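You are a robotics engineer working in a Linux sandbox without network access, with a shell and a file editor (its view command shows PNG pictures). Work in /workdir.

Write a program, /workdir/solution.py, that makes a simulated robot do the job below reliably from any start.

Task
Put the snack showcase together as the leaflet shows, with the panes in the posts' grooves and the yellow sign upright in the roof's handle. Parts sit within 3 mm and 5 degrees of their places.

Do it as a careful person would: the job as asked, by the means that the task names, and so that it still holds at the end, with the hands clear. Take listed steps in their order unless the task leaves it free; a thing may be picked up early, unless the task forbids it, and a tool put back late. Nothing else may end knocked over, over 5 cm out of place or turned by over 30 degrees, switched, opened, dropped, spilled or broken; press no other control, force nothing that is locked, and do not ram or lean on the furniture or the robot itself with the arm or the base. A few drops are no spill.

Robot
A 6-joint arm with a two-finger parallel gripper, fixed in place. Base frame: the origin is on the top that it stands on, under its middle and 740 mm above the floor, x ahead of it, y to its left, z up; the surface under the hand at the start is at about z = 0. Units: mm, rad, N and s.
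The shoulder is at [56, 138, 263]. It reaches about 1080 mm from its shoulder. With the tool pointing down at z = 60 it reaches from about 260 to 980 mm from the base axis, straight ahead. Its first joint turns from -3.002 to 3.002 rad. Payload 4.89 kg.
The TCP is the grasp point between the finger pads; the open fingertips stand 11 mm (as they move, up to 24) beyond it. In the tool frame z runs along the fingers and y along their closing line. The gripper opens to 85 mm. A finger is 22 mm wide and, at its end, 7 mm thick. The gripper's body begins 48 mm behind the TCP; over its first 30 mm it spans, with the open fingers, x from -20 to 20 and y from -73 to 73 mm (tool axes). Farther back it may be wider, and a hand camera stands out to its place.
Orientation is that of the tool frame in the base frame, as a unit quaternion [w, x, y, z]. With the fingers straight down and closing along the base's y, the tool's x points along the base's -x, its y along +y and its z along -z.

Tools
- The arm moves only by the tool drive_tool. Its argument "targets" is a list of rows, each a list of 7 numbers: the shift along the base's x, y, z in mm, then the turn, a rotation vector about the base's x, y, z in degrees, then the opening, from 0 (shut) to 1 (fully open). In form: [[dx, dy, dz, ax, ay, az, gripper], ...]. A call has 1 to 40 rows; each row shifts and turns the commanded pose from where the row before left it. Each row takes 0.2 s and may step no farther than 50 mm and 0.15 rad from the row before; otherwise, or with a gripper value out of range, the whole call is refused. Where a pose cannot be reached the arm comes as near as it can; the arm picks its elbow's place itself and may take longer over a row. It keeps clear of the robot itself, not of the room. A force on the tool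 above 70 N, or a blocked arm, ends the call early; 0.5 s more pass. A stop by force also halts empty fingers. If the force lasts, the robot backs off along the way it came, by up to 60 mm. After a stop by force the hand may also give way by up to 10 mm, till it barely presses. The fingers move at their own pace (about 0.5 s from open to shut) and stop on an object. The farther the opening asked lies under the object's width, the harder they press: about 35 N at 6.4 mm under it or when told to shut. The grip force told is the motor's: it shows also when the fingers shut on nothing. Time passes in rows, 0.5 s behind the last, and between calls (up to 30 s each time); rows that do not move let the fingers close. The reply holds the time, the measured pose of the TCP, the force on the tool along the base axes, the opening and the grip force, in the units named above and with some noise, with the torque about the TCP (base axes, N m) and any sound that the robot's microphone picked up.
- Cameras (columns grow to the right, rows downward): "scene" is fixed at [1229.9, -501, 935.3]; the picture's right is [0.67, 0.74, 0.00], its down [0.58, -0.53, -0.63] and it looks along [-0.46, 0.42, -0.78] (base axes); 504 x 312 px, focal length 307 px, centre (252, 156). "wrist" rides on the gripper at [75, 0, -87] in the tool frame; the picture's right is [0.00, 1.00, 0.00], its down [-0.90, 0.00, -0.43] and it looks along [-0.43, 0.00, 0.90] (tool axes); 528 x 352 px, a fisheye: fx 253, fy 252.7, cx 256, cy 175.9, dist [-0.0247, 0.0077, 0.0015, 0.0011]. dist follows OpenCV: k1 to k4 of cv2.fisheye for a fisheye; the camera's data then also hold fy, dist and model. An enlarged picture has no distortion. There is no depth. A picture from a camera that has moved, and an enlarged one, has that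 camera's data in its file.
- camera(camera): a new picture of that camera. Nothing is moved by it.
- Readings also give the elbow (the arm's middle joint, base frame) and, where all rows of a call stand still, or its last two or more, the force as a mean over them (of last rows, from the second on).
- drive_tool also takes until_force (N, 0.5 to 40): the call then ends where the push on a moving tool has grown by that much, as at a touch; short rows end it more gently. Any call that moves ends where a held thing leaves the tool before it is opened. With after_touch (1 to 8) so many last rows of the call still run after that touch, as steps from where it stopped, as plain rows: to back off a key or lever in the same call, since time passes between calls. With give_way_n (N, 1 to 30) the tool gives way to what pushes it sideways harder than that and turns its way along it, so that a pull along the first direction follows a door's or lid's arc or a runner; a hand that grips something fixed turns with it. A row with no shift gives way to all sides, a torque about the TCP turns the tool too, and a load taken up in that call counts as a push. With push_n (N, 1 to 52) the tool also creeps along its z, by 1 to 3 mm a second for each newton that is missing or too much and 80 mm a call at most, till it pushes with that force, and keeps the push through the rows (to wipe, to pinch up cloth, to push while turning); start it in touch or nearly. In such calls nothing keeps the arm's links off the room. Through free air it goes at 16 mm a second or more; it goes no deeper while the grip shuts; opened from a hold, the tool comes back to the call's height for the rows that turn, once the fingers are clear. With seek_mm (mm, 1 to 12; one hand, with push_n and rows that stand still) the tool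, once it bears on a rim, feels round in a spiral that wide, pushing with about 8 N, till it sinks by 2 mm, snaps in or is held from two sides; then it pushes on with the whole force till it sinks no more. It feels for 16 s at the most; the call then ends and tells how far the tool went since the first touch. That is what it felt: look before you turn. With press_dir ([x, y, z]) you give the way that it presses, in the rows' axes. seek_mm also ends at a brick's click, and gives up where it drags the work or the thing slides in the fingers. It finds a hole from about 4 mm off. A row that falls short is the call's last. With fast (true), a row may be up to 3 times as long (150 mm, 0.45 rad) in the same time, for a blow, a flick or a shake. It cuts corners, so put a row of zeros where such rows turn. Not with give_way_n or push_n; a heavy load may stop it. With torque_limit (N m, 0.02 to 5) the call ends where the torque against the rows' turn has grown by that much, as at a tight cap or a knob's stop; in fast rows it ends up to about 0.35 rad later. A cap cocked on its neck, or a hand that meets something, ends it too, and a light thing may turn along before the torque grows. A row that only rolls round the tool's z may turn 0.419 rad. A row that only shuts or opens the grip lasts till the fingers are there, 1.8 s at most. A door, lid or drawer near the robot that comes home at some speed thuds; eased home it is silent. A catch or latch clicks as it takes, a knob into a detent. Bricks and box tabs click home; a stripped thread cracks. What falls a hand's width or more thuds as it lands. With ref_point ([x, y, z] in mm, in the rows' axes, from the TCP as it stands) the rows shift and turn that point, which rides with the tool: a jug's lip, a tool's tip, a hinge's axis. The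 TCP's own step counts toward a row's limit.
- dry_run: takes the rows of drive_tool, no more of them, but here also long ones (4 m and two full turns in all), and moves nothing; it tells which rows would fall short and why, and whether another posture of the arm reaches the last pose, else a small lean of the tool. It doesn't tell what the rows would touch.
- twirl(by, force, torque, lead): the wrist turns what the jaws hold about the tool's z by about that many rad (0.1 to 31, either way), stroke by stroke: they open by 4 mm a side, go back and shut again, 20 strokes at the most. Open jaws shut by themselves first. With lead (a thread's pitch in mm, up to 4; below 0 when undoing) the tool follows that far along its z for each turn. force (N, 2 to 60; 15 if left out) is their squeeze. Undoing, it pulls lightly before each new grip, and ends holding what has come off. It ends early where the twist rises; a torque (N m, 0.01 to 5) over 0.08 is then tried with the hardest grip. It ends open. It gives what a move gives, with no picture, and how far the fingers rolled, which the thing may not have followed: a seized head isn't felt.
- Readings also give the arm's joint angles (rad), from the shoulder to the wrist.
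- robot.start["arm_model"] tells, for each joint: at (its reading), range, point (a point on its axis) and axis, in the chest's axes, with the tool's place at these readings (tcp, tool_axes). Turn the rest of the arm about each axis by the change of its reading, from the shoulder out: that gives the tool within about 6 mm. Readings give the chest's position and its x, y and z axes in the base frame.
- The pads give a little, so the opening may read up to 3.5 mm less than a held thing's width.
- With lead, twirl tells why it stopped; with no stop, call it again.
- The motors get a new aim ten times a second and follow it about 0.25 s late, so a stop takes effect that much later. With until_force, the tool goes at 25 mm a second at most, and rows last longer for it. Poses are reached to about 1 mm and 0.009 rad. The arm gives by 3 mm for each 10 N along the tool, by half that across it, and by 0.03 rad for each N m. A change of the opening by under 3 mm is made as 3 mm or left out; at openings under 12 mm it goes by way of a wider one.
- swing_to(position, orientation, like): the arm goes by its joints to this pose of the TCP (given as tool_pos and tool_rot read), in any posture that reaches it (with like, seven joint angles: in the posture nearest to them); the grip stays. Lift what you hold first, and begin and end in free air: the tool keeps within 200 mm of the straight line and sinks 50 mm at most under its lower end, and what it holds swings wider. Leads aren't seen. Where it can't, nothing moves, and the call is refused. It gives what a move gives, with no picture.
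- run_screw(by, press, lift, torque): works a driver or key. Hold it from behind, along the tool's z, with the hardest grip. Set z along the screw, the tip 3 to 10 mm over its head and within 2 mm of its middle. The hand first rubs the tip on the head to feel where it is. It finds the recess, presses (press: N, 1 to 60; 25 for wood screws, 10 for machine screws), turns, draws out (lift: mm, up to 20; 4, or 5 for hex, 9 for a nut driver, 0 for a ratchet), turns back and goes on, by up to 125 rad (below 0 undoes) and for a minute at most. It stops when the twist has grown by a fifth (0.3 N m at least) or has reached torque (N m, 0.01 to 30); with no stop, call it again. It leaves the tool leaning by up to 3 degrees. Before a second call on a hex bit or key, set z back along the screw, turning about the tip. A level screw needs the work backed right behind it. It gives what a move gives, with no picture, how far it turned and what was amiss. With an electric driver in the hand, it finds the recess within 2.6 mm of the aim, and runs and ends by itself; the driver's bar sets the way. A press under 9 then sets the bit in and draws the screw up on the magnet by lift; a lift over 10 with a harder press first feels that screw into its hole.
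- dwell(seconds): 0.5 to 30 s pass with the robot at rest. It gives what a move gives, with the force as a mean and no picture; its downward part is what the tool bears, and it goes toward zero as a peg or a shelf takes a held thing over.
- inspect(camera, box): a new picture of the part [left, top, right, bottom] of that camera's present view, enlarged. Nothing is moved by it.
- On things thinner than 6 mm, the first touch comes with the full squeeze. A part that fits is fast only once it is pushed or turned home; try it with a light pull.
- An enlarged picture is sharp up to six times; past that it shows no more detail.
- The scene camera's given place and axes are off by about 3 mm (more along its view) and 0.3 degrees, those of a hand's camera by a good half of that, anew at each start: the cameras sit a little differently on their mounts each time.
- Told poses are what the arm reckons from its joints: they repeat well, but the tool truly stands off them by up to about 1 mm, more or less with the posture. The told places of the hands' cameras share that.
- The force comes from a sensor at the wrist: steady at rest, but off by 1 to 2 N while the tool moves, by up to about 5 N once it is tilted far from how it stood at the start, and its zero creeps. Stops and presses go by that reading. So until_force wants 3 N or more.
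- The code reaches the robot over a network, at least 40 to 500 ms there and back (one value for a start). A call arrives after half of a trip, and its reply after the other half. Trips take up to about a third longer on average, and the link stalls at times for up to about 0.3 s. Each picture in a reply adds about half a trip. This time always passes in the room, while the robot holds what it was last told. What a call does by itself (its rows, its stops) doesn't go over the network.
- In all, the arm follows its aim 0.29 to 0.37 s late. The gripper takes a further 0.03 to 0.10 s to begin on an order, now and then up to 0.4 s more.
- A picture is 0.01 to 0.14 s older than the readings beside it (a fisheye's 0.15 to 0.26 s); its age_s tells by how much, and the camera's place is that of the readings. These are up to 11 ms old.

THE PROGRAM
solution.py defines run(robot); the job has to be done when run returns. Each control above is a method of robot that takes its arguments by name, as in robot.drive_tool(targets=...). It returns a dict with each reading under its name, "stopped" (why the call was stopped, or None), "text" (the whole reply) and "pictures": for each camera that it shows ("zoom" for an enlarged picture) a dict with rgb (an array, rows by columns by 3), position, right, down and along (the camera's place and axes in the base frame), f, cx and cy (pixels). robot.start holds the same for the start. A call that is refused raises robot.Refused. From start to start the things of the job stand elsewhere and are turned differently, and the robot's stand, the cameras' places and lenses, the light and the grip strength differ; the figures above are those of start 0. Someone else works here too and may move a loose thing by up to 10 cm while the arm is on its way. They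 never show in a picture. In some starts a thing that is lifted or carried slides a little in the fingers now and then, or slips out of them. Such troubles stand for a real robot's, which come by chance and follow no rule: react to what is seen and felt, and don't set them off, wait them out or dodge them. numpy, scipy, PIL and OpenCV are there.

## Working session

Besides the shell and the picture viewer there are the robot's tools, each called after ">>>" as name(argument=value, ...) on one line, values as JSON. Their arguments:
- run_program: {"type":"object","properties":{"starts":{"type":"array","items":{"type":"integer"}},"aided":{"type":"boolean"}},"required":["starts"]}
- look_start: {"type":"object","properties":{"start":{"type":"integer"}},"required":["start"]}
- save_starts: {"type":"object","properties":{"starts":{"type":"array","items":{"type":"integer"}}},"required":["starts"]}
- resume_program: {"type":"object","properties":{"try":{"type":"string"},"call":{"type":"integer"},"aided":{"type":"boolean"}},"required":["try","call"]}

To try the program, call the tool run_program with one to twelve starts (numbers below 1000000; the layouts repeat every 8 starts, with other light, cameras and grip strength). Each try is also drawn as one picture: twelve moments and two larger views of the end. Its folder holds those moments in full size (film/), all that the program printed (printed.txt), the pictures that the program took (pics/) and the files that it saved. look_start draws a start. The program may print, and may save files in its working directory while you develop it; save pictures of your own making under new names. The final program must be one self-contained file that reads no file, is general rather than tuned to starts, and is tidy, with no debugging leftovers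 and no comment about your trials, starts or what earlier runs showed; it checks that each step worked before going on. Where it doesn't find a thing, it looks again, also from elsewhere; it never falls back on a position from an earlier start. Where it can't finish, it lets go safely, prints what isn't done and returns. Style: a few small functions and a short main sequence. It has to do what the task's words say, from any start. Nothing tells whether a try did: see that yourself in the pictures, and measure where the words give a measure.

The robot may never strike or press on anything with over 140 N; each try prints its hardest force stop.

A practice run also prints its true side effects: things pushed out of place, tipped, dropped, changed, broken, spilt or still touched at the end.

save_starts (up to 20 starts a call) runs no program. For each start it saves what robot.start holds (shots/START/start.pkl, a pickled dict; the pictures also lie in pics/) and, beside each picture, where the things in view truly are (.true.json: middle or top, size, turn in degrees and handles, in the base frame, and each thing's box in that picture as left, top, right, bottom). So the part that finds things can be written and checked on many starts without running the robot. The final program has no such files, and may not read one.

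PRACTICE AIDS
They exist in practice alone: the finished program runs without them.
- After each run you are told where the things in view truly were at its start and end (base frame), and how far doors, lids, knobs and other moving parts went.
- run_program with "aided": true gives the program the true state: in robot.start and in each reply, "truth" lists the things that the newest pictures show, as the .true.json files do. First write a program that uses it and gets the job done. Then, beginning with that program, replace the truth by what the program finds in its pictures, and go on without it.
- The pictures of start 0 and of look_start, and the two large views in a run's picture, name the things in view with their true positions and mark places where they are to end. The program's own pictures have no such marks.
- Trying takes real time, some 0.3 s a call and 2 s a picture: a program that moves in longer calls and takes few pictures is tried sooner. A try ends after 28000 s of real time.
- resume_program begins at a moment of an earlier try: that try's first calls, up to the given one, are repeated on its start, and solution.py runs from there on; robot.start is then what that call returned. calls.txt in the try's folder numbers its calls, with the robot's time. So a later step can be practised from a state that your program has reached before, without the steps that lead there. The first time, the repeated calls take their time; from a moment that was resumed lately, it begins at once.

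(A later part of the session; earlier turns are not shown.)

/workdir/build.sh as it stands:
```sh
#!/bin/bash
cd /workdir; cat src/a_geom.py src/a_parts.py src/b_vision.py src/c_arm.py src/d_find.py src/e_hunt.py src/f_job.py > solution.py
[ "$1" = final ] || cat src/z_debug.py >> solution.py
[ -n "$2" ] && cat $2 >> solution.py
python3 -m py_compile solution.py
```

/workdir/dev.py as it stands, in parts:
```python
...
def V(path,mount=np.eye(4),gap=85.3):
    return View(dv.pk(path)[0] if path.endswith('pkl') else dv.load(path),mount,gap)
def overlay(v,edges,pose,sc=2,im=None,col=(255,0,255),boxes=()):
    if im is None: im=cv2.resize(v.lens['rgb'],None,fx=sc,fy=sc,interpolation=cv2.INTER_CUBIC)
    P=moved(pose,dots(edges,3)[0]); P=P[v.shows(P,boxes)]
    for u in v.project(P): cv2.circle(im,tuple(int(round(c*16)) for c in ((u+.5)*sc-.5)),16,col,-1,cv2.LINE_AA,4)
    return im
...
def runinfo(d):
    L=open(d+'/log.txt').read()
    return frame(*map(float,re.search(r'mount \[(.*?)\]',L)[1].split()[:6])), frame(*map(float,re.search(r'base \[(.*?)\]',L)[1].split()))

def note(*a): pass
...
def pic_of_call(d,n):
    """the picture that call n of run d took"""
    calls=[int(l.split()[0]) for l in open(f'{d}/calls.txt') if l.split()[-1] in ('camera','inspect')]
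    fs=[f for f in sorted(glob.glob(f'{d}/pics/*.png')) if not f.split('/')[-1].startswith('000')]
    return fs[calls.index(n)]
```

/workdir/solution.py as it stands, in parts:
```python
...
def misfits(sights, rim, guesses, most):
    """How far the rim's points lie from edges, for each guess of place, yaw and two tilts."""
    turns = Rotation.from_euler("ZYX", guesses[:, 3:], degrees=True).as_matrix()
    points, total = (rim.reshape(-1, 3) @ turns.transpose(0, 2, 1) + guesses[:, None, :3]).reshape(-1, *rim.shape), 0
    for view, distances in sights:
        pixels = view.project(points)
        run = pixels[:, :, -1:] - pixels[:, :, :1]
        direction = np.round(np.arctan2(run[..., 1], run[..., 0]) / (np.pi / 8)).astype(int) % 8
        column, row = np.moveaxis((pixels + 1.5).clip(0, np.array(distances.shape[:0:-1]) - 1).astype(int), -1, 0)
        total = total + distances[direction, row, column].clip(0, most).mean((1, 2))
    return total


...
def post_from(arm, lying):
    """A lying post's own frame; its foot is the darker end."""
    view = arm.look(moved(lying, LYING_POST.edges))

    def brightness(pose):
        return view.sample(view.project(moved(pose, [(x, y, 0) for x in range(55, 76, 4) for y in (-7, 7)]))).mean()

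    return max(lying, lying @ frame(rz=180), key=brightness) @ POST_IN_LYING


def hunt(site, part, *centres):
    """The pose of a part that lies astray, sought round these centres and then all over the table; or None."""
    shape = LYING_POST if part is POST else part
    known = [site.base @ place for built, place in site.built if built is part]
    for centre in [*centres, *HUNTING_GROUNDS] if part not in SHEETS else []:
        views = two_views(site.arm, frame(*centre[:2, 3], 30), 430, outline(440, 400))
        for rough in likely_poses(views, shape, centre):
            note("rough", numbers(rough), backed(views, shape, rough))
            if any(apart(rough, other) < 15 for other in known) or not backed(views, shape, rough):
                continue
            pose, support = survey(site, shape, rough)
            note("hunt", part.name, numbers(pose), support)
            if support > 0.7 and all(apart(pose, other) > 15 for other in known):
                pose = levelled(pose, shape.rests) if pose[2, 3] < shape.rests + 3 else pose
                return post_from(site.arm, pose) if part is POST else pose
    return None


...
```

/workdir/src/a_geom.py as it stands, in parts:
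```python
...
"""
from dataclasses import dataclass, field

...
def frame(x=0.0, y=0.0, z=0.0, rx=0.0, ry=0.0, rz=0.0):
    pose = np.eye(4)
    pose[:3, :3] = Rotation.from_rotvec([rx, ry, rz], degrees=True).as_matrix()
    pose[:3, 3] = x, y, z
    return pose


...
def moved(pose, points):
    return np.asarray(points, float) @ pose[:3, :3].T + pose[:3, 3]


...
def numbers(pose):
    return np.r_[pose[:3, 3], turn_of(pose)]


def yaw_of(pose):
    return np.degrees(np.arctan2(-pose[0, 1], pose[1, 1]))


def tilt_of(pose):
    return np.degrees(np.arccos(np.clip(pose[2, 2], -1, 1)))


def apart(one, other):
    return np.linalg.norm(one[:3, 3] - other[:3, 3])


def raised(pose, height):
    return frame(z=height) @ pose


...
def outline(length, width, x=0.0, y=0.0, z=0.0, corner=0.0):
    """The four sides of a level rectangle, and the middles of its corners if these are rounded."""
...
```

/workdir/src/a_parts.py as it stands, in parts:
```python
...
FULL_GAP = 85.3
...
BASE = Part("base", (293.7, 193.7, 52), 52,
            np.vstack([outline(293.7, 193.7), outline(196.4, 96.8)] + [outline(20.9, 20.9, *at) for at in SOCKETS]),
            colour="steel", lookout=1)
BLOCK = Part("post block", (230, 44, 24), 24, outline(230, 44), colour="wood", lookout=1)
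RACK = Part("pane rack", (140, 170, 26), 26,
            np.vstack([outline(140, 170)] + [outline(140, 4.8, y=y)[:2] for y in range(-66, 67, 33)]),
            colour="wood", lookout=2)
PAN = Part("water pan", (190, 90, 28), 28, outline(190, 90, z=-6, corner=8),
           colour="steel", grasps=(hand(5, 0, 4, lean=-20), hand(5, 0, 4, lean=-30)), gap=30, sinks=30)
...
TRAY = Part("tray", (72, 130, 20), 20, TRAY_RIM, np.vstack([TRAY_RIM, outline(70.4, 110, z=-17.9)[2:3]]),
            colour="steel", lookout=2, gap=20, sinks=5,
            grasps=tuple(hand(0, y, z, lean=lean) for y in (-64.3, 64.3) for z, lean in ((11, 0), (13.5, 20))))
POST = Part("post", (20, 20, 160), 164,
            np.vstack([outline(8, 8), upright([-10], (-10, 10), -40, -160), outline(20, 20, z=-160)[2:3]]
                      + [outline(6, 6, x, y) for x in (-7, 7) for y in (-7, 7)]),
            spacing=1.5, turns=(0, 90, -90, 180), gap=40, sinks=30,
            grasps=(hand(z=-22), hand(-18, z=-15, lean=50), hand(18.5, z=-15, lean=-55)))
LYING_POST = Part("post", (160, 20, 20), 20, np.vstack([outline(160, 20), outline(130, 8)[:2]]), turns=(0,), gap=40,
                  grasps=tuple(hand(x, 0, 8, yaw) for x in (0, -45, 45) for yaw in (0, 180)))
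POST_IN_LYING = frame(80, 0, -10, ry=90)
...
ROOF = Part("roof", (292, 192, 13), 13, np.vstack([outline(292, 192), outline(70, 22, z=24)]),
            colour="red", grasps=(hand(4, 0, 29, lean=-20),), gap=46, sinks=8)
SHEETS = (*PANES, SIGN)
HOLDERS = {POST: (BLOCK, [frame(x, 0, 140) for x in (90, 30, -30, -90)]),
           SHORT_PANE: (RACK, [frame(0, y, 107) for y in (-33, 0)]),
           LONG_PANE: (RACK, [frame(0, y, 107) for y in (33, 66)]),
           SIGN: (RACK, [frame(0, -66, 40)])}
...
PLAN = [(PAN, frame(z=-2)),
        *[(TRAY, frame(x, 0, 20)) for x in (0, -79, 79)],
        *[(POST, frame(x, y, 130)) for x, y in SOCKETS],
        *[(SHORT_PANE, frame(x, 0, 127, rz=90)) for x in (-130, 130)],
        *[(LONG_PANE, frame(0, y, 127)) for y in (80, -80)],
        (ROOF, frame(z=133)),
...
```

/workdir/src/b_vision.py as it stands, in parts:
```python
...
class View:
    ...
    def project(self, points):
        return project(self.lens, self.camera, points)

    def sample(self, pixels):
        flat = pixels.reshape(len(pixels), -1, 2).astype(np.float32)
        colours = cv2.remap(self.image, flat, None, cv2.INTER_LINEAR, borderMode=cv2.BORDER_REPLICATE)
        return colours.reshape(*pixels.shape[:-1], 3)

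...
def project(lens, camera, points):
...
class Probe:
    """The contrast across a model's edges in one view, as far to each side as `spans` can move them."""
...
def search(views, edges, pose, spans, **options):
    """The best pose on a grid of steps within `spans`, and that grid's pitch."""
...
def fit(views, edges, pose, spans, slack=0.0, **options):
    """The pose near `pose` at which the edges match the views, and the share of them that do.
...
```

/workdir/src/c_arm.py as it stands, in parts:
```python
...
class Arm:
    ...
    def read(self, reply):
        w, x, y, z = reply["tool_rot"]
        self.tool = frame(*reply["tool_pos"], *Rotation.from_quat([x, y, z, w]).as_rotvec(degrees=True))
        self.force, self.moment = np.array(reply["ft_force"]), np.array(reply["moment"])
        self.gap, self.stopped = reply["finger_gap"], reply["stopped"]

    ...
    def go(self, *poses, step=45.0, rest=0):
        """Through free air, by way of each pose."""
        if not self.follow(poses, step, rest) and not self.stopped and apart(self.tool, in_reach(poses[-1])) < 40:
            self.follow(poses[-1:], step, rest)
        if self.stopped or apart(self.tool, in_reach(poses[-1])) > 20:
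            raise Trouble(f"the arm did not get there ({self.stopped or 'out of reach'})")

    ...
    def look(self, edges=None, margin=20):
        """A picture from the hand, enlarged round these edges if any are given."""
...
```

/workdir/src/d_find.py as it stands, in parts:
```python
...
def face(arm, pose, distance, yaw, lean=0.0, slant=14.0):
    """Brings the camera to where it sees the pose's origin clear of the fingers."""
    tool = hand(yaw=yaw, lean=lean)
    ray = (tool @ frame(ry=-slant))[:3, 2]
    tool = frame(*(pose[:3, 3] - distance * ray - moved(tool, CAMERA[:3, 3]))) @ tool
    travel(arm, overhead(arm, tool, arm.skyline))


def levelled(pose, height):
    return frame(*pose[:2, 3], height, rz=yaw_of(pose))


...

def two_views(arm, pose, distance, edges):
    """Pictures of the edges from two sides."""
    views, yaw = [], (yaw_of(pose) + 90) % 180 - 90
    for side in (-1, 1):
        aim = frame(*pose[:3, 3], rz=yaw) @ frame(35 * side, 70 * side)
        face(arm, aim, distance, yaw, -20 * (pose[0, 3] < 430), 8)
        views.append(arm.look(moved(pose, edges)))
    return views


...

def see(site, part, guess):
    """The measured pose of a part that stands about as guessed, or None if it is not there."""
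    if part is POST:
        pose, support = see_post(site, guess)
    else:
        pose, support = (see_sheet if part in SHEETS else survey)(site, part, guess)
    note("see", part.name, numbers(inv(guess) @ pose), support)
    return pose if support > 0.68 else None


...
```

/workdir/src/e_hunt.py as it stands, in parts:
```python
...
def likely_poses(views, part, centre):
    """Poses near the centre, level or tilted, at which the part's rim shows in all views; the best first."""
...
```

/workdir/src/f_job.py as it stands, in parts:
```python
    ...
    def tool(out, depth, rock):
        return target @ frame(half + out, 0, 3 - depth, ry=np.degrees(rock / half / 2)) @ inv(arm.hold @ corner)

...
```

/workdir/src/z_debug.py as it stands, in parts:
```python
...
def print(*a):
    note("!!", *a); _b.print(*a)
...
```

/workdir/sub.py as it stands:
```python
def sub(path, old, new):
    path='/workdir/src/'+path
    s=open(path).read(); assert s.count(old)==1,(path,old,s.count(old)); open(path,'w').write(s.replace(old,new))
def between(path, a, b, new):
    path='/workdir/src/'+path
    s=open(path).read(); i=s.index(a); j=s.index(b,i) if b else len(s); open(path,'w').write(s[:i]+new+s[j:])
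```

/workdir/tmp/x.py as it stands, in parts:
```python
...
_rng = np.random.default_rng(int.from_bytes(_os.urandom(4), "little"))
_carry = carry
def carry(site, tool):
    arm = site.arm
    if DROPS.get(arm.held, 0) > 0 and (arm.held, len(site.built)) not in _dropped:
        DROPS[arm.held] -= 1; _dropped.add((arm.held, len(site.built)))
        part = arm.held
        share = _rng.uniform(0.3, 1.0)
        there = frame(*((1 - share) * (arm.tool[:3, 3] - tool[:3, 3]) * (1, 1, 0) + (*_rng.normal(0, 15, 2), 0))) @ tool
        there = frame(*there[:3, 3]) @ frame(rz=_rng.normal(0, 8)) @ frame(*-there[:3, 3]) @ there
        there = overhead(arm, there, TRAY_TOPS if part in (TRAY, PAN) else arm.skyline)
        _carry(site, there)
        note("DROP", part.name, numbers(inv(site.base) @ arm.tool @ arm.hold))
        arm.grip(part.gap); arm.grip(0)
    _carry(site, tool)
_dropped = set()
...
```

View /workdir/tmp/m.png

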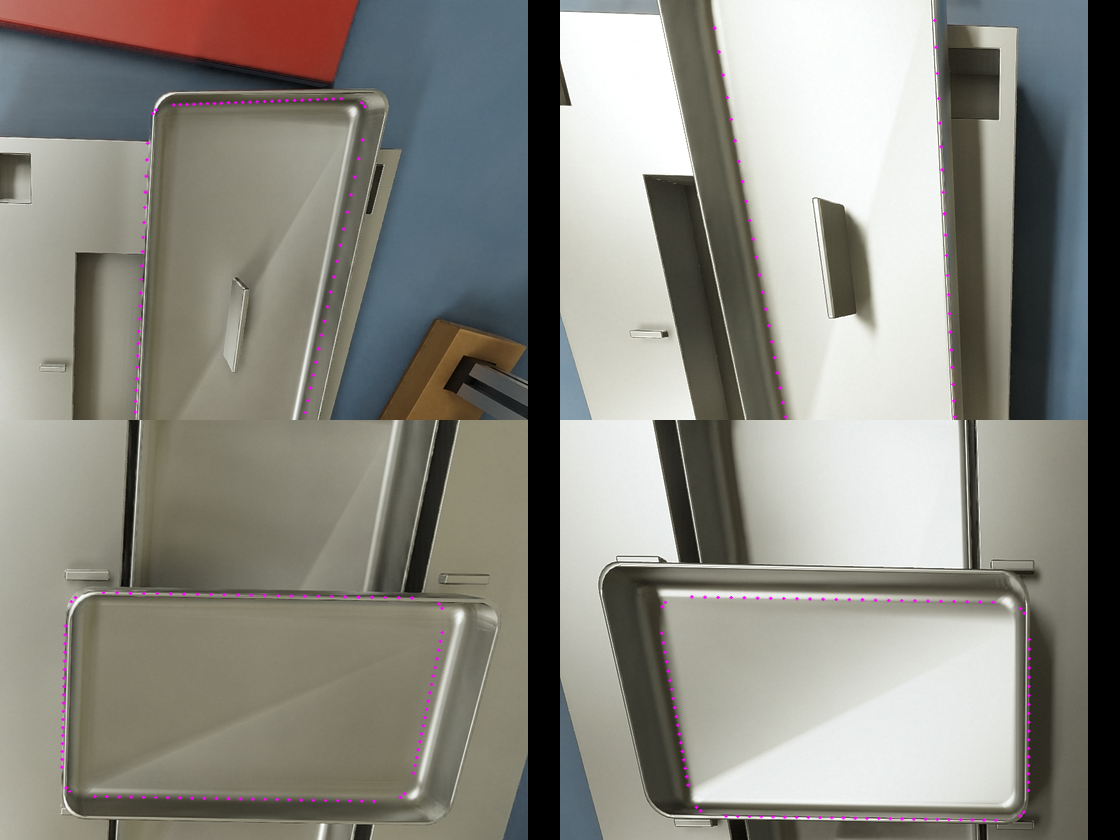

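```bash
cd /workdir && cat > tmp/hd.py <<'E'
exec(open('dev.py').read())
import ast,pickle
def cases(runs):
    out=[]
    for d in runs:
        d='runs/'+d; mount,base=runinfo(d); L=open(d+'/log.txt').read().split('\n')
        tr=[ast.literal_eval(l.split('TRUTH ')[1]) for l in L if 'TRUTH {' in l]
        seen=set()
        for i,l in enumerate(L):
            m=re.match(r'\[(\d+):\d+\] rough',l)
            if not m or not re.match(r'\[\d+:\d+\] (see|HUNTED|  fit|rough|hunt)',L[i-1]): continue
            c=int(m[1])
            if c in seen: continue
            seen.add(c)
            try: vs=[V(pic_of_call(d,k),mount,30) for k in (c-2,c)]
            except ValueError: continue
            if vs[0].camera[2,3]<400: continue
            name=next(re.search(r'hunt (water pan|tray|post|roof)',x)[1] for x in L[i:] if re.search(r'\] hunt ',x))
            part={'water pan':PAN,'tray':TRAY,'post':LYING_POST,'roof':ROOF}[name]
            cen=np.mean([v.camera[:3,3]+v.tool[:3,:3]@frame(ry=-8)[:3,2]*430 for v in vs],0)
            out.append((d,c,part,vs,frame(*cen[:2]),[t for t in tr if name.split()[-1] in t['name']]))
    return out
def label(part,pose,tr):
    mid=moved(pose,(0,0,-part.size[2]/2))
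    return min(np.linalg.norm(mid-t['centre'])+0.5*abs(tilt_of(pose)-t['tilt']) for t in tr)
E
cat > tmp/h3.py <<'E'
exec(open('tmp/hd.py').read())
C=cases(['020_start7','020_start2']); print(len(C),[c[1] for c in C])
def sharp(views,edges,pose):
    ps=[Probe(v,edges,pose,np.zeros(6)) for v in views]
    c=np.hstack([p.contrast[:,14:19].max(1) for p in ps])
    return np.exp(np.mean(np.log(c))),np.percentile(c,25)
for d,c,part,vs,cen,tr in [C[i] for i in (0,1,4,7,8,11,13)]:
    print(d,c,part.name,vs[0].image.shape,round(vs[0].lens['f']))
    for p in likely_poses(vs,part,cen)[:6]:
        try: q,s=fit(vs,part.edges,p,(2,2,2,2,2,1),1.0)
        except Trouble: continue
        print('   ',numbers(q).round(0),'sup %.2f'%s,'sharp %.1f %.1f'%sharp(vs,part.edges,q),'err %.0f'%label(part,q,tr))
E
python3 tmp/h3.py
```

```text
23 [52, 106, 164, 231, 50, 73, 96, 151, 205, 226, 247, 268, 292, 356, 380, 404, 427, 450, 475, 498, 522, 551, 572]
runs/020_start7 52 water pan (528, 528, 3) 345
    [ 427. -104.   72.   -1.  -19.  -13.] sup 0.96 sharp 44.8 33.9 err 1
    [ 438. -108.   37.   16.  -17.  -11.] sup 0.82 sharp 30.3 20.4 err 38
    [ 433. -106.   60.   -2.  -10.  -14.] sup 0.77 sharp 31.8 22.5 err 17
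    [ 447. -103.   39.    1.    2.  -12.] sup 0.68 sharp 18.6 9.4 err 45
    [ 608. -166.   66.   -2.   10.  -12.] sup 0.69 sharp 23.9 17.1 err 187
    [ 449. -110.   59.    2.   14.  -14.] sup 0.65 sharp 17.5 8.6 err 22
runs/020_start7 106 tray (528, 528, 3) 346
    [ 618. -191.   74.   -8.    1.  -13.] sup 0.93 sharp 34.4 24.5 err 1
    [ 623. -187.   58.   -8.   -3.  -14.] sup 0.87 sharp 28.5 17.0 err 16
    [ 620. -191.   44.   -9.    3.  -14.] sup 0.81 sharp 25.8 18.7 err 30
    [ 620. -198.   59.   -5.   -2.  -13.] sup 0.81 sharp 30.4 22.5 err 17
    [ 545. -164.  110.  -40.    0.  -10.] sup 0.70 sharp 16.2 7.8 err 97
    [ 626. -187.   25.   -8.   -5.  -13.] sup 0.67 sharp 19.3 15.2 err 50
runs/020_start2 50 water pan (528, 528, 3) 346
    [ 529. -114.   53.   18.    2.   11.] sup 0.93 sharp 42.4 33.2 err 36
    [ 526. -111.   82.   -1.   -0.   11.] sup 0.97 sharp 36.2 27.5 err 2
    [ 528. -111.   62.    1.    3.   10.] sup 0.93 sharp 27.3 20.7 err 22
    [ 527. -102.   58.   -8.    1.   11.] sup 0.74 sharp 24.3 14.9 err 28
    [ 529. -112.   48.   10.    1.   11.] sup 0.89 sharp 36.3 29.5 err 39
    [ 517. -103.   76.   -3.  -20.   12.] sup 0.64 sharp 15.9 9.5 err 19
runs/020_start2 151 tray (528, 528, 3) 346
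    [ 755. -266.   46.   25.    3.   17.] sup 0.98 sharp 28.8 21.9 err 1
    [ 754. -266.   50.   26.    4.   17.] sup 0.96 sharp 29.1 23.3 err 5
    [ 762. -263.   17.   24.    2.   16.] sup 0.85 sharp 19.2 12.9 err 30
    [ 755. -270.   36.   22.   16.   18.] sup 0.84 sharp 20.4 17.0 err 12
    [ 752. -260.   33.   25.    7.   17.] sup 0.90 sharp 17.3 10.4 err 15
    [ 771. -269.   16.   23.   32.   88.] sup 0.74 sharp 12.3 12.3 err 36
runs/020_start2 205 tray (528, 528, 3) 348
    [ 609. -129.   35.    1.   -3.    8.] sup 0.88 sharp 27.0 19.0 err 39
    [ 596. -130.   71.   -3.   13.    7.] sup 0.92 sharp 37.0 27.7 err 14
    [ 599. -122.   56.   -3.    4.    7.] sup 0.86 sharp 24.7 13.7 err 20
    [ 607. -132.   46.   13.   -2.    9.] sup 0.82 sharp 27.7 18.0 err 33
    [ 598. -133.   78.    8.    2.   11.] sup 0.83 sharp 28.4 19.4 err 11
    [ 611. -121.   26.   -9.   -8.    5.] sup 0.74 sharp 16.6 10.6 err 54
runs/020_start2 268 tray (528, 528, 3) 346
    [ 609. -129.   36.    1.   -2.    8.] sup 0.87 sharp 27.2 20.3 err 38
    [ 599. -130.   74.   -0.    1.    8.] sup 0.87 sharp 31.5 21.0 err 4
    [ 603. -122.   53.   -3.   10.    7.] sup 0.88 sharp 24.2 18.9 err 25
    [ 599. -123.   55.   -3.    3.    7.] sup 0.84 sharp 23.8 11.4 err 20
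    [ 605. -134.   61.   -1.   -2.    8.] sup 0.82 sharp 25.2 20.5 err 13
    [ 607. -132.   46.   13.   -1.    9.] sup 0.84 sharp 28.3 19.2 err 33
runs/020_start2 356 tray (528, 528, 3) 346
    [ 522. -145.   39.    1.    1.    9.] sup 0.93 sharp 36.0 20.3 err 34
    [ 729. -130.   45.    3.    8.    6.] sup 0.95 sharp 35.3 26.7 err 31
    [ 599. -131.   41.    3.   -3.    9.] sup 0.95 sharp 46.0 40.3 err 33
    [ 723. -129.   72.   -2.    1.    4.] sup 0.90 sharp 35.4 27.9 err 2
    [ 599. -131.   71.   -0.   16.    9.] sup 0.91 sharp 35.0 28.2 err 13
    [ 528. -136.   62.    1.   -7.    9.] sup 0.86 sharp 24.1 13.3 err 17
```

```bash
cd /workdir && cat > tmp/h4.py <<'E'
exec(open('tmp/hd.py').read())
def sharp(views,edges,pose):
    ps=[Probe(v,edges,pose,np.zeros(6)) for v in views]
    c=np.hstack([p.contrast[:,14:19].max(1) for p in ps]); 
    w=np.hstack([np.median(p.contrast,1) for p in ps])
    return np.exp(np.mean(np.log(c))),np.percentile(c,25),np.mean(c>8),np.mean(c>3*w)
for d in ('020_start7','020_start2'):
    d='runs/'+d; mount,base=runinfo(d); L=open(d+'/log.txt').read().split('\n')
    tr=[ast.literal_eval(l.split('TRUTH ')[1]) for l in L if 'TRUTH {' in l]
    for l in L:
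        m=re.match(r'\[(\d+):\d+\] hunt (.*?) \[(.*)\] (.*)',l)
        if not m: continue
        c=int(m[1]); part={'water pan':PAN,'tray':TRAY}[m[2]]; p=frame(*map(float,m[3].split()))
        vs=[V(pic_of_call(d,k),mount,30) for k in (c-2,c)]
        if float(m[4])>0.68: print(c,m[2],m[4],'err %.0f'%label(part,p,tr),np.array(sharp(vs,part.edges,p)))
E
python3 tmp/h4.py
```

```text
56 water pan 0.72 err 1 [20.44 16.17  0.88  0.79]
110 tray 0.93 err 1 [39.   28.34  0.99  0.89]
168 tray 0.89 err 1 [37.44 29.17  0.99  0.84]
235 tray 0.96 err 2 [43.45 37.33  1.    0.98]
54 water pan 0.74 err 28 [13.94  7.85  0.75  0.46]
77 water pan 0.8 err 28 [14.65  9.27  0.81  0.45]
100 water pan 0.82 err 3 [25.83 22.13  0.83  0.82]
155 tray 0.9 err 2 [37.69 29.68  1.    0.99]
209 tray 0.81 err 32 [15.65 11.45  0.87  0.49]
230 tray 0.71 err 31 [14.55 11.09  0.86  0.47]
251 tray 0.78 err 31 [15.52 11.39  0.86  0.43]
296 tray 0.94 err 2 [39.07 30.65  1.    0.99]
360 tray 0.73 err 28 [17.32 12.9   0.93  0.34]
384 tray 0.81 err 27 [23.36 13.57  0.92  0.55]
408 tray 0.76 err 31 [17.07 12.75  0.89  0.53]
431 tray 0.76 err 28 [22.07 12.67  0.93  0.51]
458 tray 0.76 err 32 [16.71 13.26  0.89  0.51]
479 tray 0.84 err 28 [24.03 14.6   0.96  0.58]
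502 tray 0.88 err 28 [22.97 13.73  0.92  0.55]
530 tray 0.73 err 30 [22.91 14.08  0.96  0.49]
555 tray 0.74 err 29 [21.65 13.42  0.96  0.59]
576 tray 0.89 err 28 [22.62 14.25  0.94  0.49]
```

```bash
cd /workdir && python3 - <<'E'
from sub import *
between('d_find.py','def two_views(','def see(site','''def views_of(arm, pose, distance, edges):
    """Pictures of the edges from three sides."""
    views, yaw = [], (yaw_of(pose) + 90) % 180 - 90
    for x, y in ((0.1, -0.35), (-0.3, 0), (0.1, 0.35)):
        aim = frame(*pose[:3, 3], rz=yaw) @ frame(x * distance, y * distance)
        face(arm, aim, distance, yaw, -20 * (aim[0, 3] < 430), 8)
        views.append(arm.look(moved(pose, edges)))
    return views


def survey(site, part, guess):
    """Measures a part's whole pose."""
    views = views_of(site.arm, guess, 140 + 0.65 * max(part.size[:2]), part.edges)
    return fit(views, part.edges, guess, (5, 5, 4, 2, 3, 2), 1.0)


''')
sub('a_parts.py','for y in (-64.3, 64.3)','for y in (-63.5, 63.5)')
E
cat > src/e_hunt.py <<'E'
# ---------------------------------------------------------------- hunting for a part that has fallen

HUNTING_GROUNDS = [frame(x, y) for y in (-230, 20) for x in (340, 600, 860)]


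def edge_distances(view):
    """For each of eight directions, how far each pixel lies from a sharp edge that runs that way."""
    (dx, dy), soft = ([cv2.Sobel(cv2.GaussianBlur(view.image, (0, 0), blur), cv2.CV_32F, *order)
                       for order in ((1, 0), (0, 1))] for blur in (0.6, 3.0))
    edges = cv2.Canny(dx.astype(np.int16), dy.astype(np.int16), 20, 45, L2gradient=True) > 0
    edges &= np.hypot(dx, dy).max(-1) > 1.7 * np.hypot(*soft).max(-1)
    slope = np.take_along_axis(np.arctan2(dy, dx), np.hypot(dx, dy).argmax(-1)[..., None], -1)[..., 0]
    maps = [cv2.distanceTransform(np.uint8(~edges | (np.abs(np.cos(slope - k * np.pi / 8)) > 0.3)), cv2.DIST_L2, 3)
            for k in range(8)]
    return np.pad(maps, ((0, 0), (1, 1), (1, 1)), constant_values=5)


def misfits(sights, rim, guesses, most):
    """How far the rim's points lie from edges, for each guess of place, yaw and two tilts."""
    turns = Rotation.from_euler("ZYX", guesses[:, 3:], degrees=True).as_matrix()
    points, total = (rim.reshape(-1, 3) @ turns.transpose(0, 2, 1) + guesses[:, None, :3]).reshape(-1, *rim.shape), 0
    for view, distances in sights:
        pixels = view.project(points)
        run = pixels[:, :, -1:] - pixels[:, :, :1]
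        direction = np.round(np.arctan2(run[..., 1], run[..., 0]) / (np.pi / 8)).astype(int) % 8
        column, row = np.moveaxis((pixels + 1.5).clip(0, np.array(distances.shape[:0:-1]) - 1).astype(int), -1, 0)
        total = total + distances[direction, row, column].clip(0, most).mean((1, 2))
    return total


def likely_poses(views, part, centre, spans):
    """Poses round the centre, level or tilted, at which the part's rim shows in all views; the best first."""
    dice, sights = np.random.default_rng(0), [(view, edge_distances(view)) for view in views]
    rim = np.linspace(*part.edges[:4].transpose(1, 0, 2), 11, axis=1)[:, 1::2]
    guesses = dice.uniform(-1, 1, (120000, 6)) * (*spans, 35, 35) + (*centre[:3, 3], yaw_of(centre), 0, 0)
    guesses[::2, 4:] = 0
    guesses[:, 2] = guesses[:, 2].clip(part.rests)
    guesses = guesses[np.argsort(misfits(sights, rim, guesses, 14))[:400]]
    for spread in np.geomspace(8, 0.3, 14):
        nudges = dice.normal(0, spread, (30, *guesses.shape)) * (dice.random((30, *guesses.shape)) < 0.5)
        tries = np.vstack([guesses[None], guesses + nudges])
        costs = misfits(sights, rim, tries.reshape(-1, 6), 2 + spread).reshape(len(tries), -1)
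        guesses, costs = tries[costs.argmin(0), np.arange(len(guesses))], costs.min(0)
    return [frame(*place, rz=yaw) @ frame(ry=pitch) @ frame(rx=roll)
            for *place, yaw, pitch, roll in guesses[np.argsort(costs)] if place[2] > part.rests - 5]


def matches(views, part, centre, spans, parted):
    """Up to six fitted poses of the part that lie `parted` (x, y, z) from each other, each with its support."""
    found = []
    for guess in likely_poses(views, part, centre, spans):
        if len(found) < 6 and all(np.any(np.abs(guess - other)[:3, 3] > parted) for other in found):
            found.append(guess)
            with suppress(Trouble):
                yield fit(views, part.edges, guess, (1, 1, 1, 1, 1, 1), 2.0)


def crispness(views, part, pose):
    """The share of the edges that stand out sharply, as a rim does and the sheen inside it does not."""
    profiles = np.vstack([Probe(view, part.edges, pose, np.zeros(6)).contrast for view in views])
    return np.mean(profiles[:, 14:-14].max(1) > 3 * np.median(profiles, 1))


def strays(site, part, centre):
    """Measured poses of the parts of this kind that lie round the centre."""
    centre, (length, width) = frame(*centre[:2, 3], part.rests + 35), part.size[:2]
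    far = views_of(site.arm, centre, 400, outline(420, 380))
    for rough, support in matches(far, part, centre, (180, 160, 55, 90), (25, 25, 200)):
        note("rough", numbers(rough), support)
        if support > 0.65:
            rough = levelled(rough, rough[2, 3] + 15)
            near = views_of(site.arm, rough, 140 + 0.65 * max(length, width), outline(length + 40, width + 40))
            for pose, support in matches(near, part, rough, (20, 20, 35, 10), (10, 10, 10)):
                note("hunt", part.name, numbers(pose), support, crispness(near, part, pose))
                if support > 0.65 and crispness(near, part, pose) > 0.68:
                    yield levelled(pose, part.rests) if pose[2, 3] < part.rests + 3 else pose


def post_from(arm, lying):
    """A lying post's own frame; its foot is the darker end."""
    view = arm.look(moved(lying, LYING_POST.edges))

    def brightness(pose):
        return view.sample(view.project(moved(pose, [(x, y, 0) for x in range(55, 76, 4) for y in (-7, 7)]))).mean()

    return max(lying, lying @ frame(rz=180), key=brightness) @ POST_IN_LYING


def hunt(site, part, *centres):
    """The pose of a part that lies astray, sought round these centres and then all over the table; or None."""
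    known = [site.base @ place for built, place in site.built if built is part]
    for centre in [*centres, *HUNTING_GROUNDS] if part not in SHEETS else []:
        for pose in strays(site, LYING_POST if part is POST else part, centre):
            if all(apart(pose, other) > 12 for other in known):
                return post_from(site.arm, pose) if part is POST else pose
    return None


E
python3 - <<'E'
from sub import *
sub('a_geom.py','from dataclasses import','from contextlib import suppress\nfrom dataclasses import')
E
cat > tmp/h5.py <<'E'
exec(open('tmp/hd.py').read())
d='runs/020_start2'; mount,base=runinfo(d); L=open(d+'/log.txt').read().split('\n')
tr=[ast.literal_eval(l.split('TRUTH ')[1]) for l in L if 'TRUTH {' in l]
for l in L:
    m=re.match(r'\[(\d+):\d+\] hunt (.*?) \[(.*)\] (.*)',l)
    if not m or int(m[1]) not in (54,209,384,408,155): continue
    c=int(m[1]); part={'water pan':PAN,'tray':TRAY}[m[2]]; p=frame(*map(float,m[3].split()))
    vs=[V(pic_of_call(d,k),mount,30) for k in (c-2,c)]; t=time.time(); print(c)
    for q,s in list(matches(vs,part,levelled(p,p[2,3]+15),(20,20,35,10),(10,10,10)))[:4]:
        print('  ',numbers(q).round(0),'sup %.2f crisp %.2f err %.0f'%(s,crispness(vs,part,q),label(part,q,tr)))
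    print(time.time()-t)
E
python3 tmp/h5.py
```

```text
54
   [ 526. -114.   83.    5.    1.   11.] sup 0.91 crisp 0.92 err 3
   [ 524. -112.   64.    7.    1.   11.] sup 0.86 crisp 0.57 err 20
   [ 528. -113.   54.    6.    1.   11.] sup 0.76 crisp 0.39 err 30
   [ 515. -113.   66.   -4.   -9.    9.] sup 0.58 crisp 0.34 err 22
6.033951044082642
155
   [ 755. -267.   47.   25.    2.   16.] sup 0.95 crisp 0.98 err 2
   [ 756. -262.   36.   14.    4.   16.] sup 0.68 crisp 0.45 err 16
   [ 755. -252.   22.   15.    4.   16.] sup 0.59 crisp 0.32 err 32
   [ 753. -253.   37.   -1.   -2.   14.] sup 0.55 crisp 0.60 err 26
6.5303874015808105
209
   [ 600. -130.   72.   -0.    0.    9.] sup 0.89 crisp 0.86 err 1
   [ 603. -129.   44.    1.   -2.    9.] sup 0.72 crisp 0.56 err 29
   [ 602. -129.   60.   11.   -1.    9.] sup 0.73 crisp 0.49 err 18
4.836753606796265
384
   [ 523. -143.   73.   -1.    0.    9.] sup 0.96 crisp 0.95 err 1
   [ 522. -144.   50.    0.    2.    9.] sup 0.93 crisp 0.29 err 23
   [ 524. -143.   62.    9.   -3.   10.] sup 0.68 crisp 0.54 err 15
   [ 522. -144.   87.  -10.   -7.    4.] sup 0.51 crisp 0.45 err 21
6.011284589767456
408
   [ 723. -130.   73.    0.    1.    5.] sup 0.95 crisp 0.83 err 2
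   [ 725. -130.   48.   -0.    1.    5.] sup 0.86 crisp 0.59 err 25
   [ 725. -130.   62.  -11.    0.    4.] sup 0.66 crisp 0.53 err 15
   [ 725. -129.   42.   10.    4.    4.] sup 0.55 crisp 0.34 err 35
6.756072282791138
```

```bash
cd /workdir && python3 - <<'E'
s=open('tmp/drop.py').read()
s=s.replace('''        _carry(site, there)
''','''        if part in HOLDERS and _rng.random() < 0.75: arm.go(raised(arm.tool, 25), frame(*_rng.normal(0, 6, 2), 25) @ arm.tool, step=15)
        else: _carry(site, there)
''')
open('tmp/drop.py','w').write(s)
E
cat > tmp/x1.py <<'E'
DROPS = {PAN: 0, TRAY: 3, POST: 3}
def debug_plan(site): return PLAN[:7]
E
cat tmp/drop.py tmp/x1.py > tmp/x.py; ./build.sh dev tmp/x.py
```

```text
(no output)
```

>>> run_program(starts=[3,4], aided=true)

```text
start 3: the program crashed; ended at 538 s after 274 calls; force stops 0; side effects: none; picture: runs/021_start3/film.png
truly, at the start (base frame, mm): showcase base middle [613.0, -68.0, 29.0], turned 0.0 degrees; water pan middle [319.0, 50.0, 14.0], turned 6.0 degrees; snack tray middle [816.0, -170.0, 10.0], turned 1.0 degrees; snack tray middle [916.0, -184.0, 10.0], turned -4.0 degrees; snack tray middle [1031.0, -201.0, 10.0], turned -8.0 degrees; corner post middle [578.0, 91.0, 84.0], turned 1.0 degrees; corner post middle [638.0, 93.0, 84.0], turned 1.0 degrees; corner post middle [698.0, 94.0, 84.0], turned 1.0 degrees; corner post middle [758.0, 95.0, 84.0], turned 1.0 degrees; short pane middle [943.0, 21.0, 70.0], turned -31.0 degrees; short pane middle [959.0, 49.0, 70.0], turned -31.0 degrees; long pane middle [976.0, 78.0, 70.0], turned -31.0 degrees; long pane middle [993.0, 106.0, 70.0], turned -31.0 degrees; showcase roof middle [254.0, -162.0, 20.0], turned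 0.0 degrees; snack sign middle [925.0, -9.0, 36.0], turned -31.0 degrees; post block middle [668.0, 93.0, 12.0], turned 1.0 degrees
truly, at the end (base frame, mm): showcase base middle [613.0, -68.0, 29.0], turned 0.0 degrees; water pan middle [613.0, -68.0, 36.0], turned 0.0 degrees; snack tray middle [612.0, -68.0, 62.0], turned 0.0 degrees; snack tray middle [534.0, -67.0, 62.0], turned 0.0 degrees; snack tray middle [692.0, -68.0, 62.0], turned -1.0 degrees; corner post middle [578.0, 91.0, 84.0], turned 1.0 degrees; corner post middle [638.0, 92.0, 84.0], turned 1.0 degrees; corner post middle [698.0, 94.0, 84.0], turned 1.0 degrees; corner post middle [742.0, -149.0, 102.0], turned 0.0 degrees; short pane middle [943.0, 21.0, 70.0], turned -31.0 degrees; short pane middle [959.0, 49.0, 70.0], turned -31.0 degrees; long pane middle [976.0, 78.0, 70.0], turned -31.0 degrees; long pane middle [993.0, 106.0, 70.0], turned -31.0 degrees; showcase roof middle [254.0, -162.0, 20.0], turned 0.0 degrees; snack sign middle [925.0, -9.0, 36.0], turned -31.0 degrees; post block middle [668.0, 93.0, 12.0], turned 1.0 degrees
tray: it slipped out of the fingers
tray: it slipped out of the fingers
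tray: it slipped out of the fingers
Traceback (most recent call last):
  File "solution.py", line 1123, in run
    if not install(site, part, place):
           ~~~~~~~^^^^^^^^^^^^^^^^^^^
  File "solution.py", line 1073, in install
    pose = whereabouts(site, part, target)
  File "solution.py", line 1058, in whereabouts
    for guess in [target] + [site.origin] * (part in HOLDERS and tilt_of(site.origin) < 45):
                            ~~~~~~~~~~~~~~^~~~~~~~~~~~~~~~~~~~~~~~~~~~~~~~~~~~~~~~~~~~~~~~~
TypeError: can't multiply sequence by non-int of type 'numpy.bool'

start 4: the program crashed; ended at 535 s after 274 calls; force stops 0; side effects: none; picture: runs/021_start4/film.png
truly, at the start (base frame, mm): showcase base middle [592.0, -176.0, 29.0], turned -9.0 degrees; water pan middle [298.0, -34.0, 14.0], turned -6.0 degrees; snack tray middle [816.0, -262.0, 10.0], turned -5.0 degrees; snack tray middle [915.0, -306.0, 10.0], turned 1.0 degrees; snack tray middle [1040.0, -283.0, 10.0], turned 22.0 degrees; corner post middle [576.0, 28.0, 84.0], turned -3.0 degrees; corner post middle [636.0, 25.0, 84.0], turned -3.0 degrees; corner post middle [696.0, 21.0, 84.0], turned -3.0 degrees; corner post middle [756.0, 18.0, 84.0], turned -3.0 degrees; short pane middle [917.0, -45.0, 70.0], turned -19.0 degrees; short pane middle [927.0, -14.0, 70.0], turned -19.0 degrees; long pane middle [938.0, 18.0, 70.0], turned -19.0 degrees; long pane middle [948.0, 49.0, 70.0], turned -19.0 degrees; showcase roof middle [254.0, -238.0, 20.0], turned 6.0 degrees; snack sign middle [906.0, -78.0, 36.0], turned -19.0 degrees; post block middle [666.0, 23.0, 12.0], turned -3.0 degrees
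truly, at the end (base frame, mm): showcase base middle [592.0, -176.0, 29.0], turned -9.0 degrees; water pan middle [593.0, -176.0, 36.0], turned -8.0 degrees; snack tray middle [593.0, -176.0, 62.0], turned -9.0 degrees; snack tray middle [515.0, -164.0, 62.0], turned -9.0 degrees; snack tray middle [671.0, -188.0, 62.0], turned -9.0 degrees; corner post middle [576.0, 28.0, 84.0], turned -3.0 degrees; corner post middle [636.0, 25.0, 84.0], turned -3.0 degrees; corner post middle [696.0, 21.0, 84.0], turned -3.0 degrees; corner post middle [812.0, -135.0, 10.0], turned -178.0 degrees; short pane middle [917.0, -45.0, 70.0], turned -19.0 degrees; short pane middle [927.0, -14.0, 70.0], turned -19.0 degrees; long pane middle [938.0, 18.0, 70.0], turned -19.0 degrees; long pane middle [948.0, 49.0, 70.0], turned -19.0 degrees; showcase roof middle [254.0, -238.0, 20.0], turned 6.0 degrees; snack sign middle [906.0, -78.0, 36.0], turned -19.0 degrees
tray: it slipped out of the fingers
tray: it slipped out of the fingers
tray: it slipped out of the fingers
post: it slipped out of the fingers
Traceback (most recent call last):
  File "solution.py", line 1123, in run
    if not install(site, part, place):
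           ~~~~~~~^^^^^^^^^^^^^^^^^^^
  File "solution.py", line 1073, in install
    pose = whereabouts(site, part, target)
  File "solution.py", line 1058, in whereabouts
    for guess in [target] + [site.origin] * (part in HOLDERS and tilt_of(site.origin) < 45):
                            ~~~~~~~~~~~~~~^~~~~~~~~~~~~~~~~~~~~~~~~~~~~~~~~~~~~~~~~~~~~~~~~
TypeError: can't multiply sequence by non-int of type 'numpy.bool'
```

```bash
cd /workdir && python3 - <<'E'
from sub import *
sub('f_job.py','''    for guess in [target] + [site.origin] * (part in HOLDERS and tilt_of(site.origin) < 45):''','''    for guess in [target, site.origin] if part in HOLDERS and tilt_of(site.origin) < 45 else [target]:''')
E
cat > res.py <<'E'
"""res.py RUN nbuilt [python lines] -> tmp/r.py : restores the site for resume_program"""
import sys,re
d='runs/'+sys.argv[1]; L=open(d+'/log.txt').read(); n=int(sys.argv[2])
g=lambda pat:','.join(re.search(pat,L)[1].split()[:6])
fits=lambda k:[m for m in re.findall(r'fit\d+ n=%d \[(.*?)\] (\S+) d.*sup (\S+)'%k,L) if float(m[2])>0.55]
def pose(k,z):
    m=[m for m in fits(k) if abs(float(m[0].split()[2])-z)<5][0]; x,y,_=m[0].split(); return f'frame({x},{y},{z},rz={m[1]})'
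bare=re.search(r'grasp tray \[(.*?)\]',L)
open('tmp/r.py','w').write(f'''
def get_bearings(site):
    site.arm.mount = frame({g(r'mount \[(.*?)\]')})
    site.base = site.seen[BASE] = frame({g(r'base \[(.*?)\]')})
    site.seen[BLOCK] = {pose(4,24)}; site.seen[RACK] = {pose(14,26)}
    site.built = list(PLAN[:{n}]); site.bare = {'frame('+','.join(bare[1].split())+')' if bare else None}
    site.arm.opening = site.arm.gap / FULL_GAP if site.arm.gap > 1 else 0
    site.arm.skyline = max([182] + [q[2, 3] + 52 + 27 * (p is ROOF) for p, q in site.built])
    site.arm.robot.start = dict(site.arm.robot.start, pictures=site.arm.robot.camera(camera="wrist")["pictures"])
    site.arm.go(raised(site.arm.tool, 30))
''')
E
python3 res.py 021_start4 4; cat tmp/r.py | head -7; grep -E "DROP|hunt |TRUTH|rough" runs/021_start4/log.txt | sed 's/  */ /g; s/.name.: //; s/.size.: [^y]*//; s/.foot.*//' | cut -c1-150; tail -3 runs/021_start4/calls.txt
cat > tmp/x1.py <<'E'
DROPS = {POST: 3}
_dropped.add((POST, 4))
def debug_plan(site): return PLAN[4:8]
_wh = whereabouts
_first = [1]
def whereabouts(site, part, target):
    if _first: _first.pop(); site.origin = site.seen[BLOCK] @ frame(90, 0, 140); site.arm.left_at = site.arm.tool
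    return _wh(site, part, target)
E
cat tmp/drop.py tmp/r.py tmp/x1.py > tmp/x.py; ./build.sh dev tmp/x.py
```

```text
def get_bearings(site):
    site.arm.mount = frame(0.81,-0.75,-1.92,0.11,-0.17,0.05)
    site.base = site.seen[BASE] = frame(593.01,-175.86,52.,0.,0.,-8.85)
    site.seen[BLOCK] = frame(666.43,23.49,24,rz=-3.27); site.seen[RACK] = frame(927.24,-14.77,26,rz=-18.71)
    site.built = list(PLAN[:4]); site.bare = frame(816.89,-260.94,20.,0.,0.,-5.43)
    site.arm.opening = site.arm.gap / FULL_GAP if site.arm.gap > 1 else 0
[62:122] DROP tray [69.24 -5.03 57.18 0.17 0.14 -7.03]
[81:149] rough [ 660.83 -190.73 77.79 0.39 5.05 -16.01] 0.96
[87:165] hunt tray [ 661.73 -191.05 76.24 -0.13 4.8 -16.48] 0.93 0.88
[88:165] TRUTH {'snack tray', 'centre': [660.0, -192.0, 65.0], yaw': -16.0, 'tilt': 4, 
[125:240] DROP tray [-45.7 6.61 57.37 -0.04 -0.26 -9.62]
[144:266] rough [ 528.51 -152.2 82.34 -2.71 -22.05 -8.67] 0.97
[150:282] hunt tray [ 527.81 -152.34 83.43 -1.91 -18.22 -9.09] 0.98 0.92
[151:282] TRUTH {'snack tray', 'centre': [531.0, -154.0, 73.0], yaw': -9.0, 'tilt': 18, 
[197:394] DROP tray [94.44 1.22 57.12 -0.2 -0.07 -4.71]
[216:421] rough [ 593.87 -174.85 73.09 0.38 1.56 -9.07] 0.98
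[222:438] hunt tray [ 593.26 -175.4 73.47 -0.03 0.73 -9.08] 0.99 0.86
[222:438] hunt tray [ 595.84 -176.75 63.69 -9.69 0.43 -11.41] 0.8 0.61
[222:438] hunt tray [ 595.48 -177.12 47.5 2.49 -0.2 -8.67] 0.68 0.41
[222:438] hunt tray [ 587.8 -174.56 84.55 -20.08 1.14 -8.69] 0.58 0.44
[222:438] rough [ 685.94 -187.26 74.13 0.22 1.37 -13.58] 0.96
[228:456] hunt tray [ 685.9 -187.82 73.32 -0.03 0.13 -13.5 ] 0.93 0.92
[229:456] TRUTH {'snack tray', 'centre': [686.0, -189.0, 62.0], yaw': -13.0, 'tilt': 0, 
[267:526] DROP post [132.06 -44.11 304.6 0.11 0.01 6.78]
272 531.7 s drive_tool
273 533.6 s drive_tool
274 534.9 s drive_tool
```

>>> resume_program(try="021_start4", call=268, aided=true)

```text
start 4: the program ran to its end; ended at 883 s after 116 calls; force stops 0; side effects: none; picture: runs/022_start4/film.png
truly, at the start (base frame, mm): showcase base middle [592.0, -176.0, 29.0], turned -9.0 degrees; water pan middle [298.0, -34.0, 14.0], turned -6.0 degrees; snack tray middle [816.0, -262.0, 10.0], turned -5.0 degrees; snack tray middle [915.0, -306.0, 10.0], turned 1.0 degrees; snack tray middle [1040.0, -283.0, 10.0], turned 22.0 degrees; corner post middle [576.0, 28.0, 84.0], turned -3.0 degrees; corner post middle [636.0, 25.0, 84.0], turned -3.0 degrees; corner post middle [696.0, 21.0, 84.0], turned -3.0 degrees; corner post middle [756.0, 18.0, 84.0], turned -3.0 degrees; short pane middle [917.0, -45.0, 70.0], turned -19.0 degrees; short pane middle [927.0, -14.0, 70.0], turned -19.0 degrees; long pane middle [938.0, 18.0, 70.0], turned -19.0 degrees; long pane middle [948.0, 49.0, 70.0], turned -19.0 degrees; showcase roof middle [254.0, -238.0, 20.0], turned 6.0 degrees; snack sign middle [906.0, -78.0, 36.0], turned -19.0 degrees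; post block middle [666.0, 23.0, 12.0], turned -3.0 degrees
truly, at the end (base frame, mm): showcase base middle [592.0, -176.0, 29.0], turned -9.0 degrees; water pan middle [593.0, -176.0, 36.0], turned -8.0 degrees; snack tray middle [593.0, -176.0, 62.0], turned -9.0 degrees; snack tray middle [515.0, -164.0, 62.0], turned -9.0 degrees; snack tray middle [671.0, -188.0, 62.0], turned -9.0 degrees; corner post middle [576.0, 28.0, 84.0], turned -3.0 degrees; corner post middle [636.0, 25.0, 84.0], turned -3.0 degrees; corner post middle [696.0, 21.0, 84.0], turned -3.0 degrees; corner post middle [812.0, -135.0, 10.0], turned -178.0 degrees; short pane middle [917.0, -45.0, 70.0], turned -19.0 degrees; short pane middle [927.0, -14.0, 70.0], turned -19.0 degrees; long pane middle [938.0, 18.0, 70.0], turned -19.0 degrees; long pane middle [948.0, 49.0, 70.0], turned -19.0 degrees; showcase roof middle [254.0, -238.0, 20.0], turned 6.0 degrees; snack sign middle [906.0, -78.0, 36.0], turned -19.0 degrees; post block middle [666.0, 23.0, 12.0], turned -3.0 degrees
not done: post, post, post, post, short pane, short pane, long pane, long pane, roof, sign
```

```bash
cd /workdir && grep -E "DROP|hunt |TRUTH|rough|!!" runs/022_start4/log.txt | sed 's/  */ /g' | cut -c1-110 | head -24; ls runs/022_start4/pics | grep png | head -20 | tr '\n' ' '; head -3 runs/022_start4/calls.txt; wc -l runs/022_start4/calls.txt
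```

```text
[12:546] rough [ 812.73 -135.36 22.05 0.93 -0.46 -87.61] 0.79
[18:564] hunt post [ 812.17 -134.25 22.3 0.14 0.08 -87.75] 0.53 0.83
[18:564] hunt post [ 812.27 -116.65 45.3 12.36 29.74 -84.11] 0.36 0.44
[18:564] rough [ 716.17 -205.39 53.62 0.78 0.31 84.05] 0.4
[18:564] rough [ 700.13 -174.75 51.11 -4.44 -5.33 79.65] 0.38
[18:564] rough [ 643.1 -200.35 47.65 -7.86 -2.11 80.01] 0.43
[18:564] rough [ 695.97 -209.9 57.51 3.55 2.56 83.08] 0.41
[18:564] rough [ 811.36 -105.41 22.35 0.28 0.1 -87.58] 0.67
[24:582] hunt post [ 812.09 -134.07 22.07 0.13 0.27 -87.74] 0.52 0.88
[24:582] hunt post [ 810.94 -104.74 22.19 0.13 0.1 -87.75] 0.48 0.78
[24:582] hunt post [ 808.17 -129.67 30.58 7.17 -4.6 -87.69] 0.47 0.44
[24:582] hunt post [ 811.94 -112.25 48.24 19.23 15.69 -87.86] 0.37 0.44
[24:582] hunt post [ 811.46 -121.17 20.07 14.23 21.25 -86.22] 0.35 0.55
[24:582] hunt post [ 811.71 -116.89 35.17 17.17 18.51 -87.22] 0.35 0.49
[30:603] rough [ 813.19 -135.41 21.12 0.78 -0.04 92.46] 0.82
[36:621] hunt post [ 812.35 -134.09 21.86 -0.01 -0.19 92.26] 0.51 0.83
[36:621] rough [ 719.34 -184.44 50.94 -1.15 -0.42 78.04] 0.4
[36:621] rough [ 696.5 -209.49 55.38 1.29 -0.76 83.67] 0.4
[36:621] rough [ 619.56 -197.64 62.74 6.78 7.61 -96.4 ] 0.4
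[36:621] rough [ 636.39 -124.49 49.98 2.4 -1.23 -9.55] 0.47
[36:621] rough [ 646.21 -201.3 53.64 9.22 6.37 80.67] 0.35
[42:641] rough [ 812.44 -134.51 20.07 0.43 -0.07 -87.7 ] 0.77
[48:659] hunt post [ 812.15 -133.92 21.54 0.12 0.12 -87.74] 0.53 0.83
[48:659] rough [919.08 -57.22 18.84 4.89 9.19 -16.33] 0.59
313_wrist.png 316_zoom.png 318_zoom.png 320_zoom.png 323_zoom.png 325_zoom.png 327_zoom.png 329_zoom.png 331_zoom.png 334_zoom.png 336_zoom.png 338_zoom.png 340_zoom.png 342_zoom.png 344_zoom.png 347_zoom.png 349_zoom.png 351_zoom.png 353_zoom.png 355_zoom.png 1 1.2 s drive_tool
2 4.0 s drive_tool
3 4.3 s camera
384 runs/022_start4/calls.txt
```

```bash
cd /workdir && cat > tmp/h6.py <<'E'
exec(open('dev.py').read())
d='runs/022_start4'; mount=frame(0.81,-0.75,-1.92,0.11,-0.17,0.05)
vs=[V(f'{d}/pics/{i}_zoom.png',mount,30) for i in (323,325,327)]
p=frame(812.17,-134.25,22.3,.14,.08,-87.75)
ims=[cv2.resize(overlay(v,LYING_POST.edges,p,1.5),(700,int(700*v.image.shape[0]/v.image.shape[1]))) for v in vs]
cv2.imwrite('tmp/m.png',np.vstack(ims)[:,:,::-1])
E
python3 tmp/h6.py
```

```text
(no output)
```

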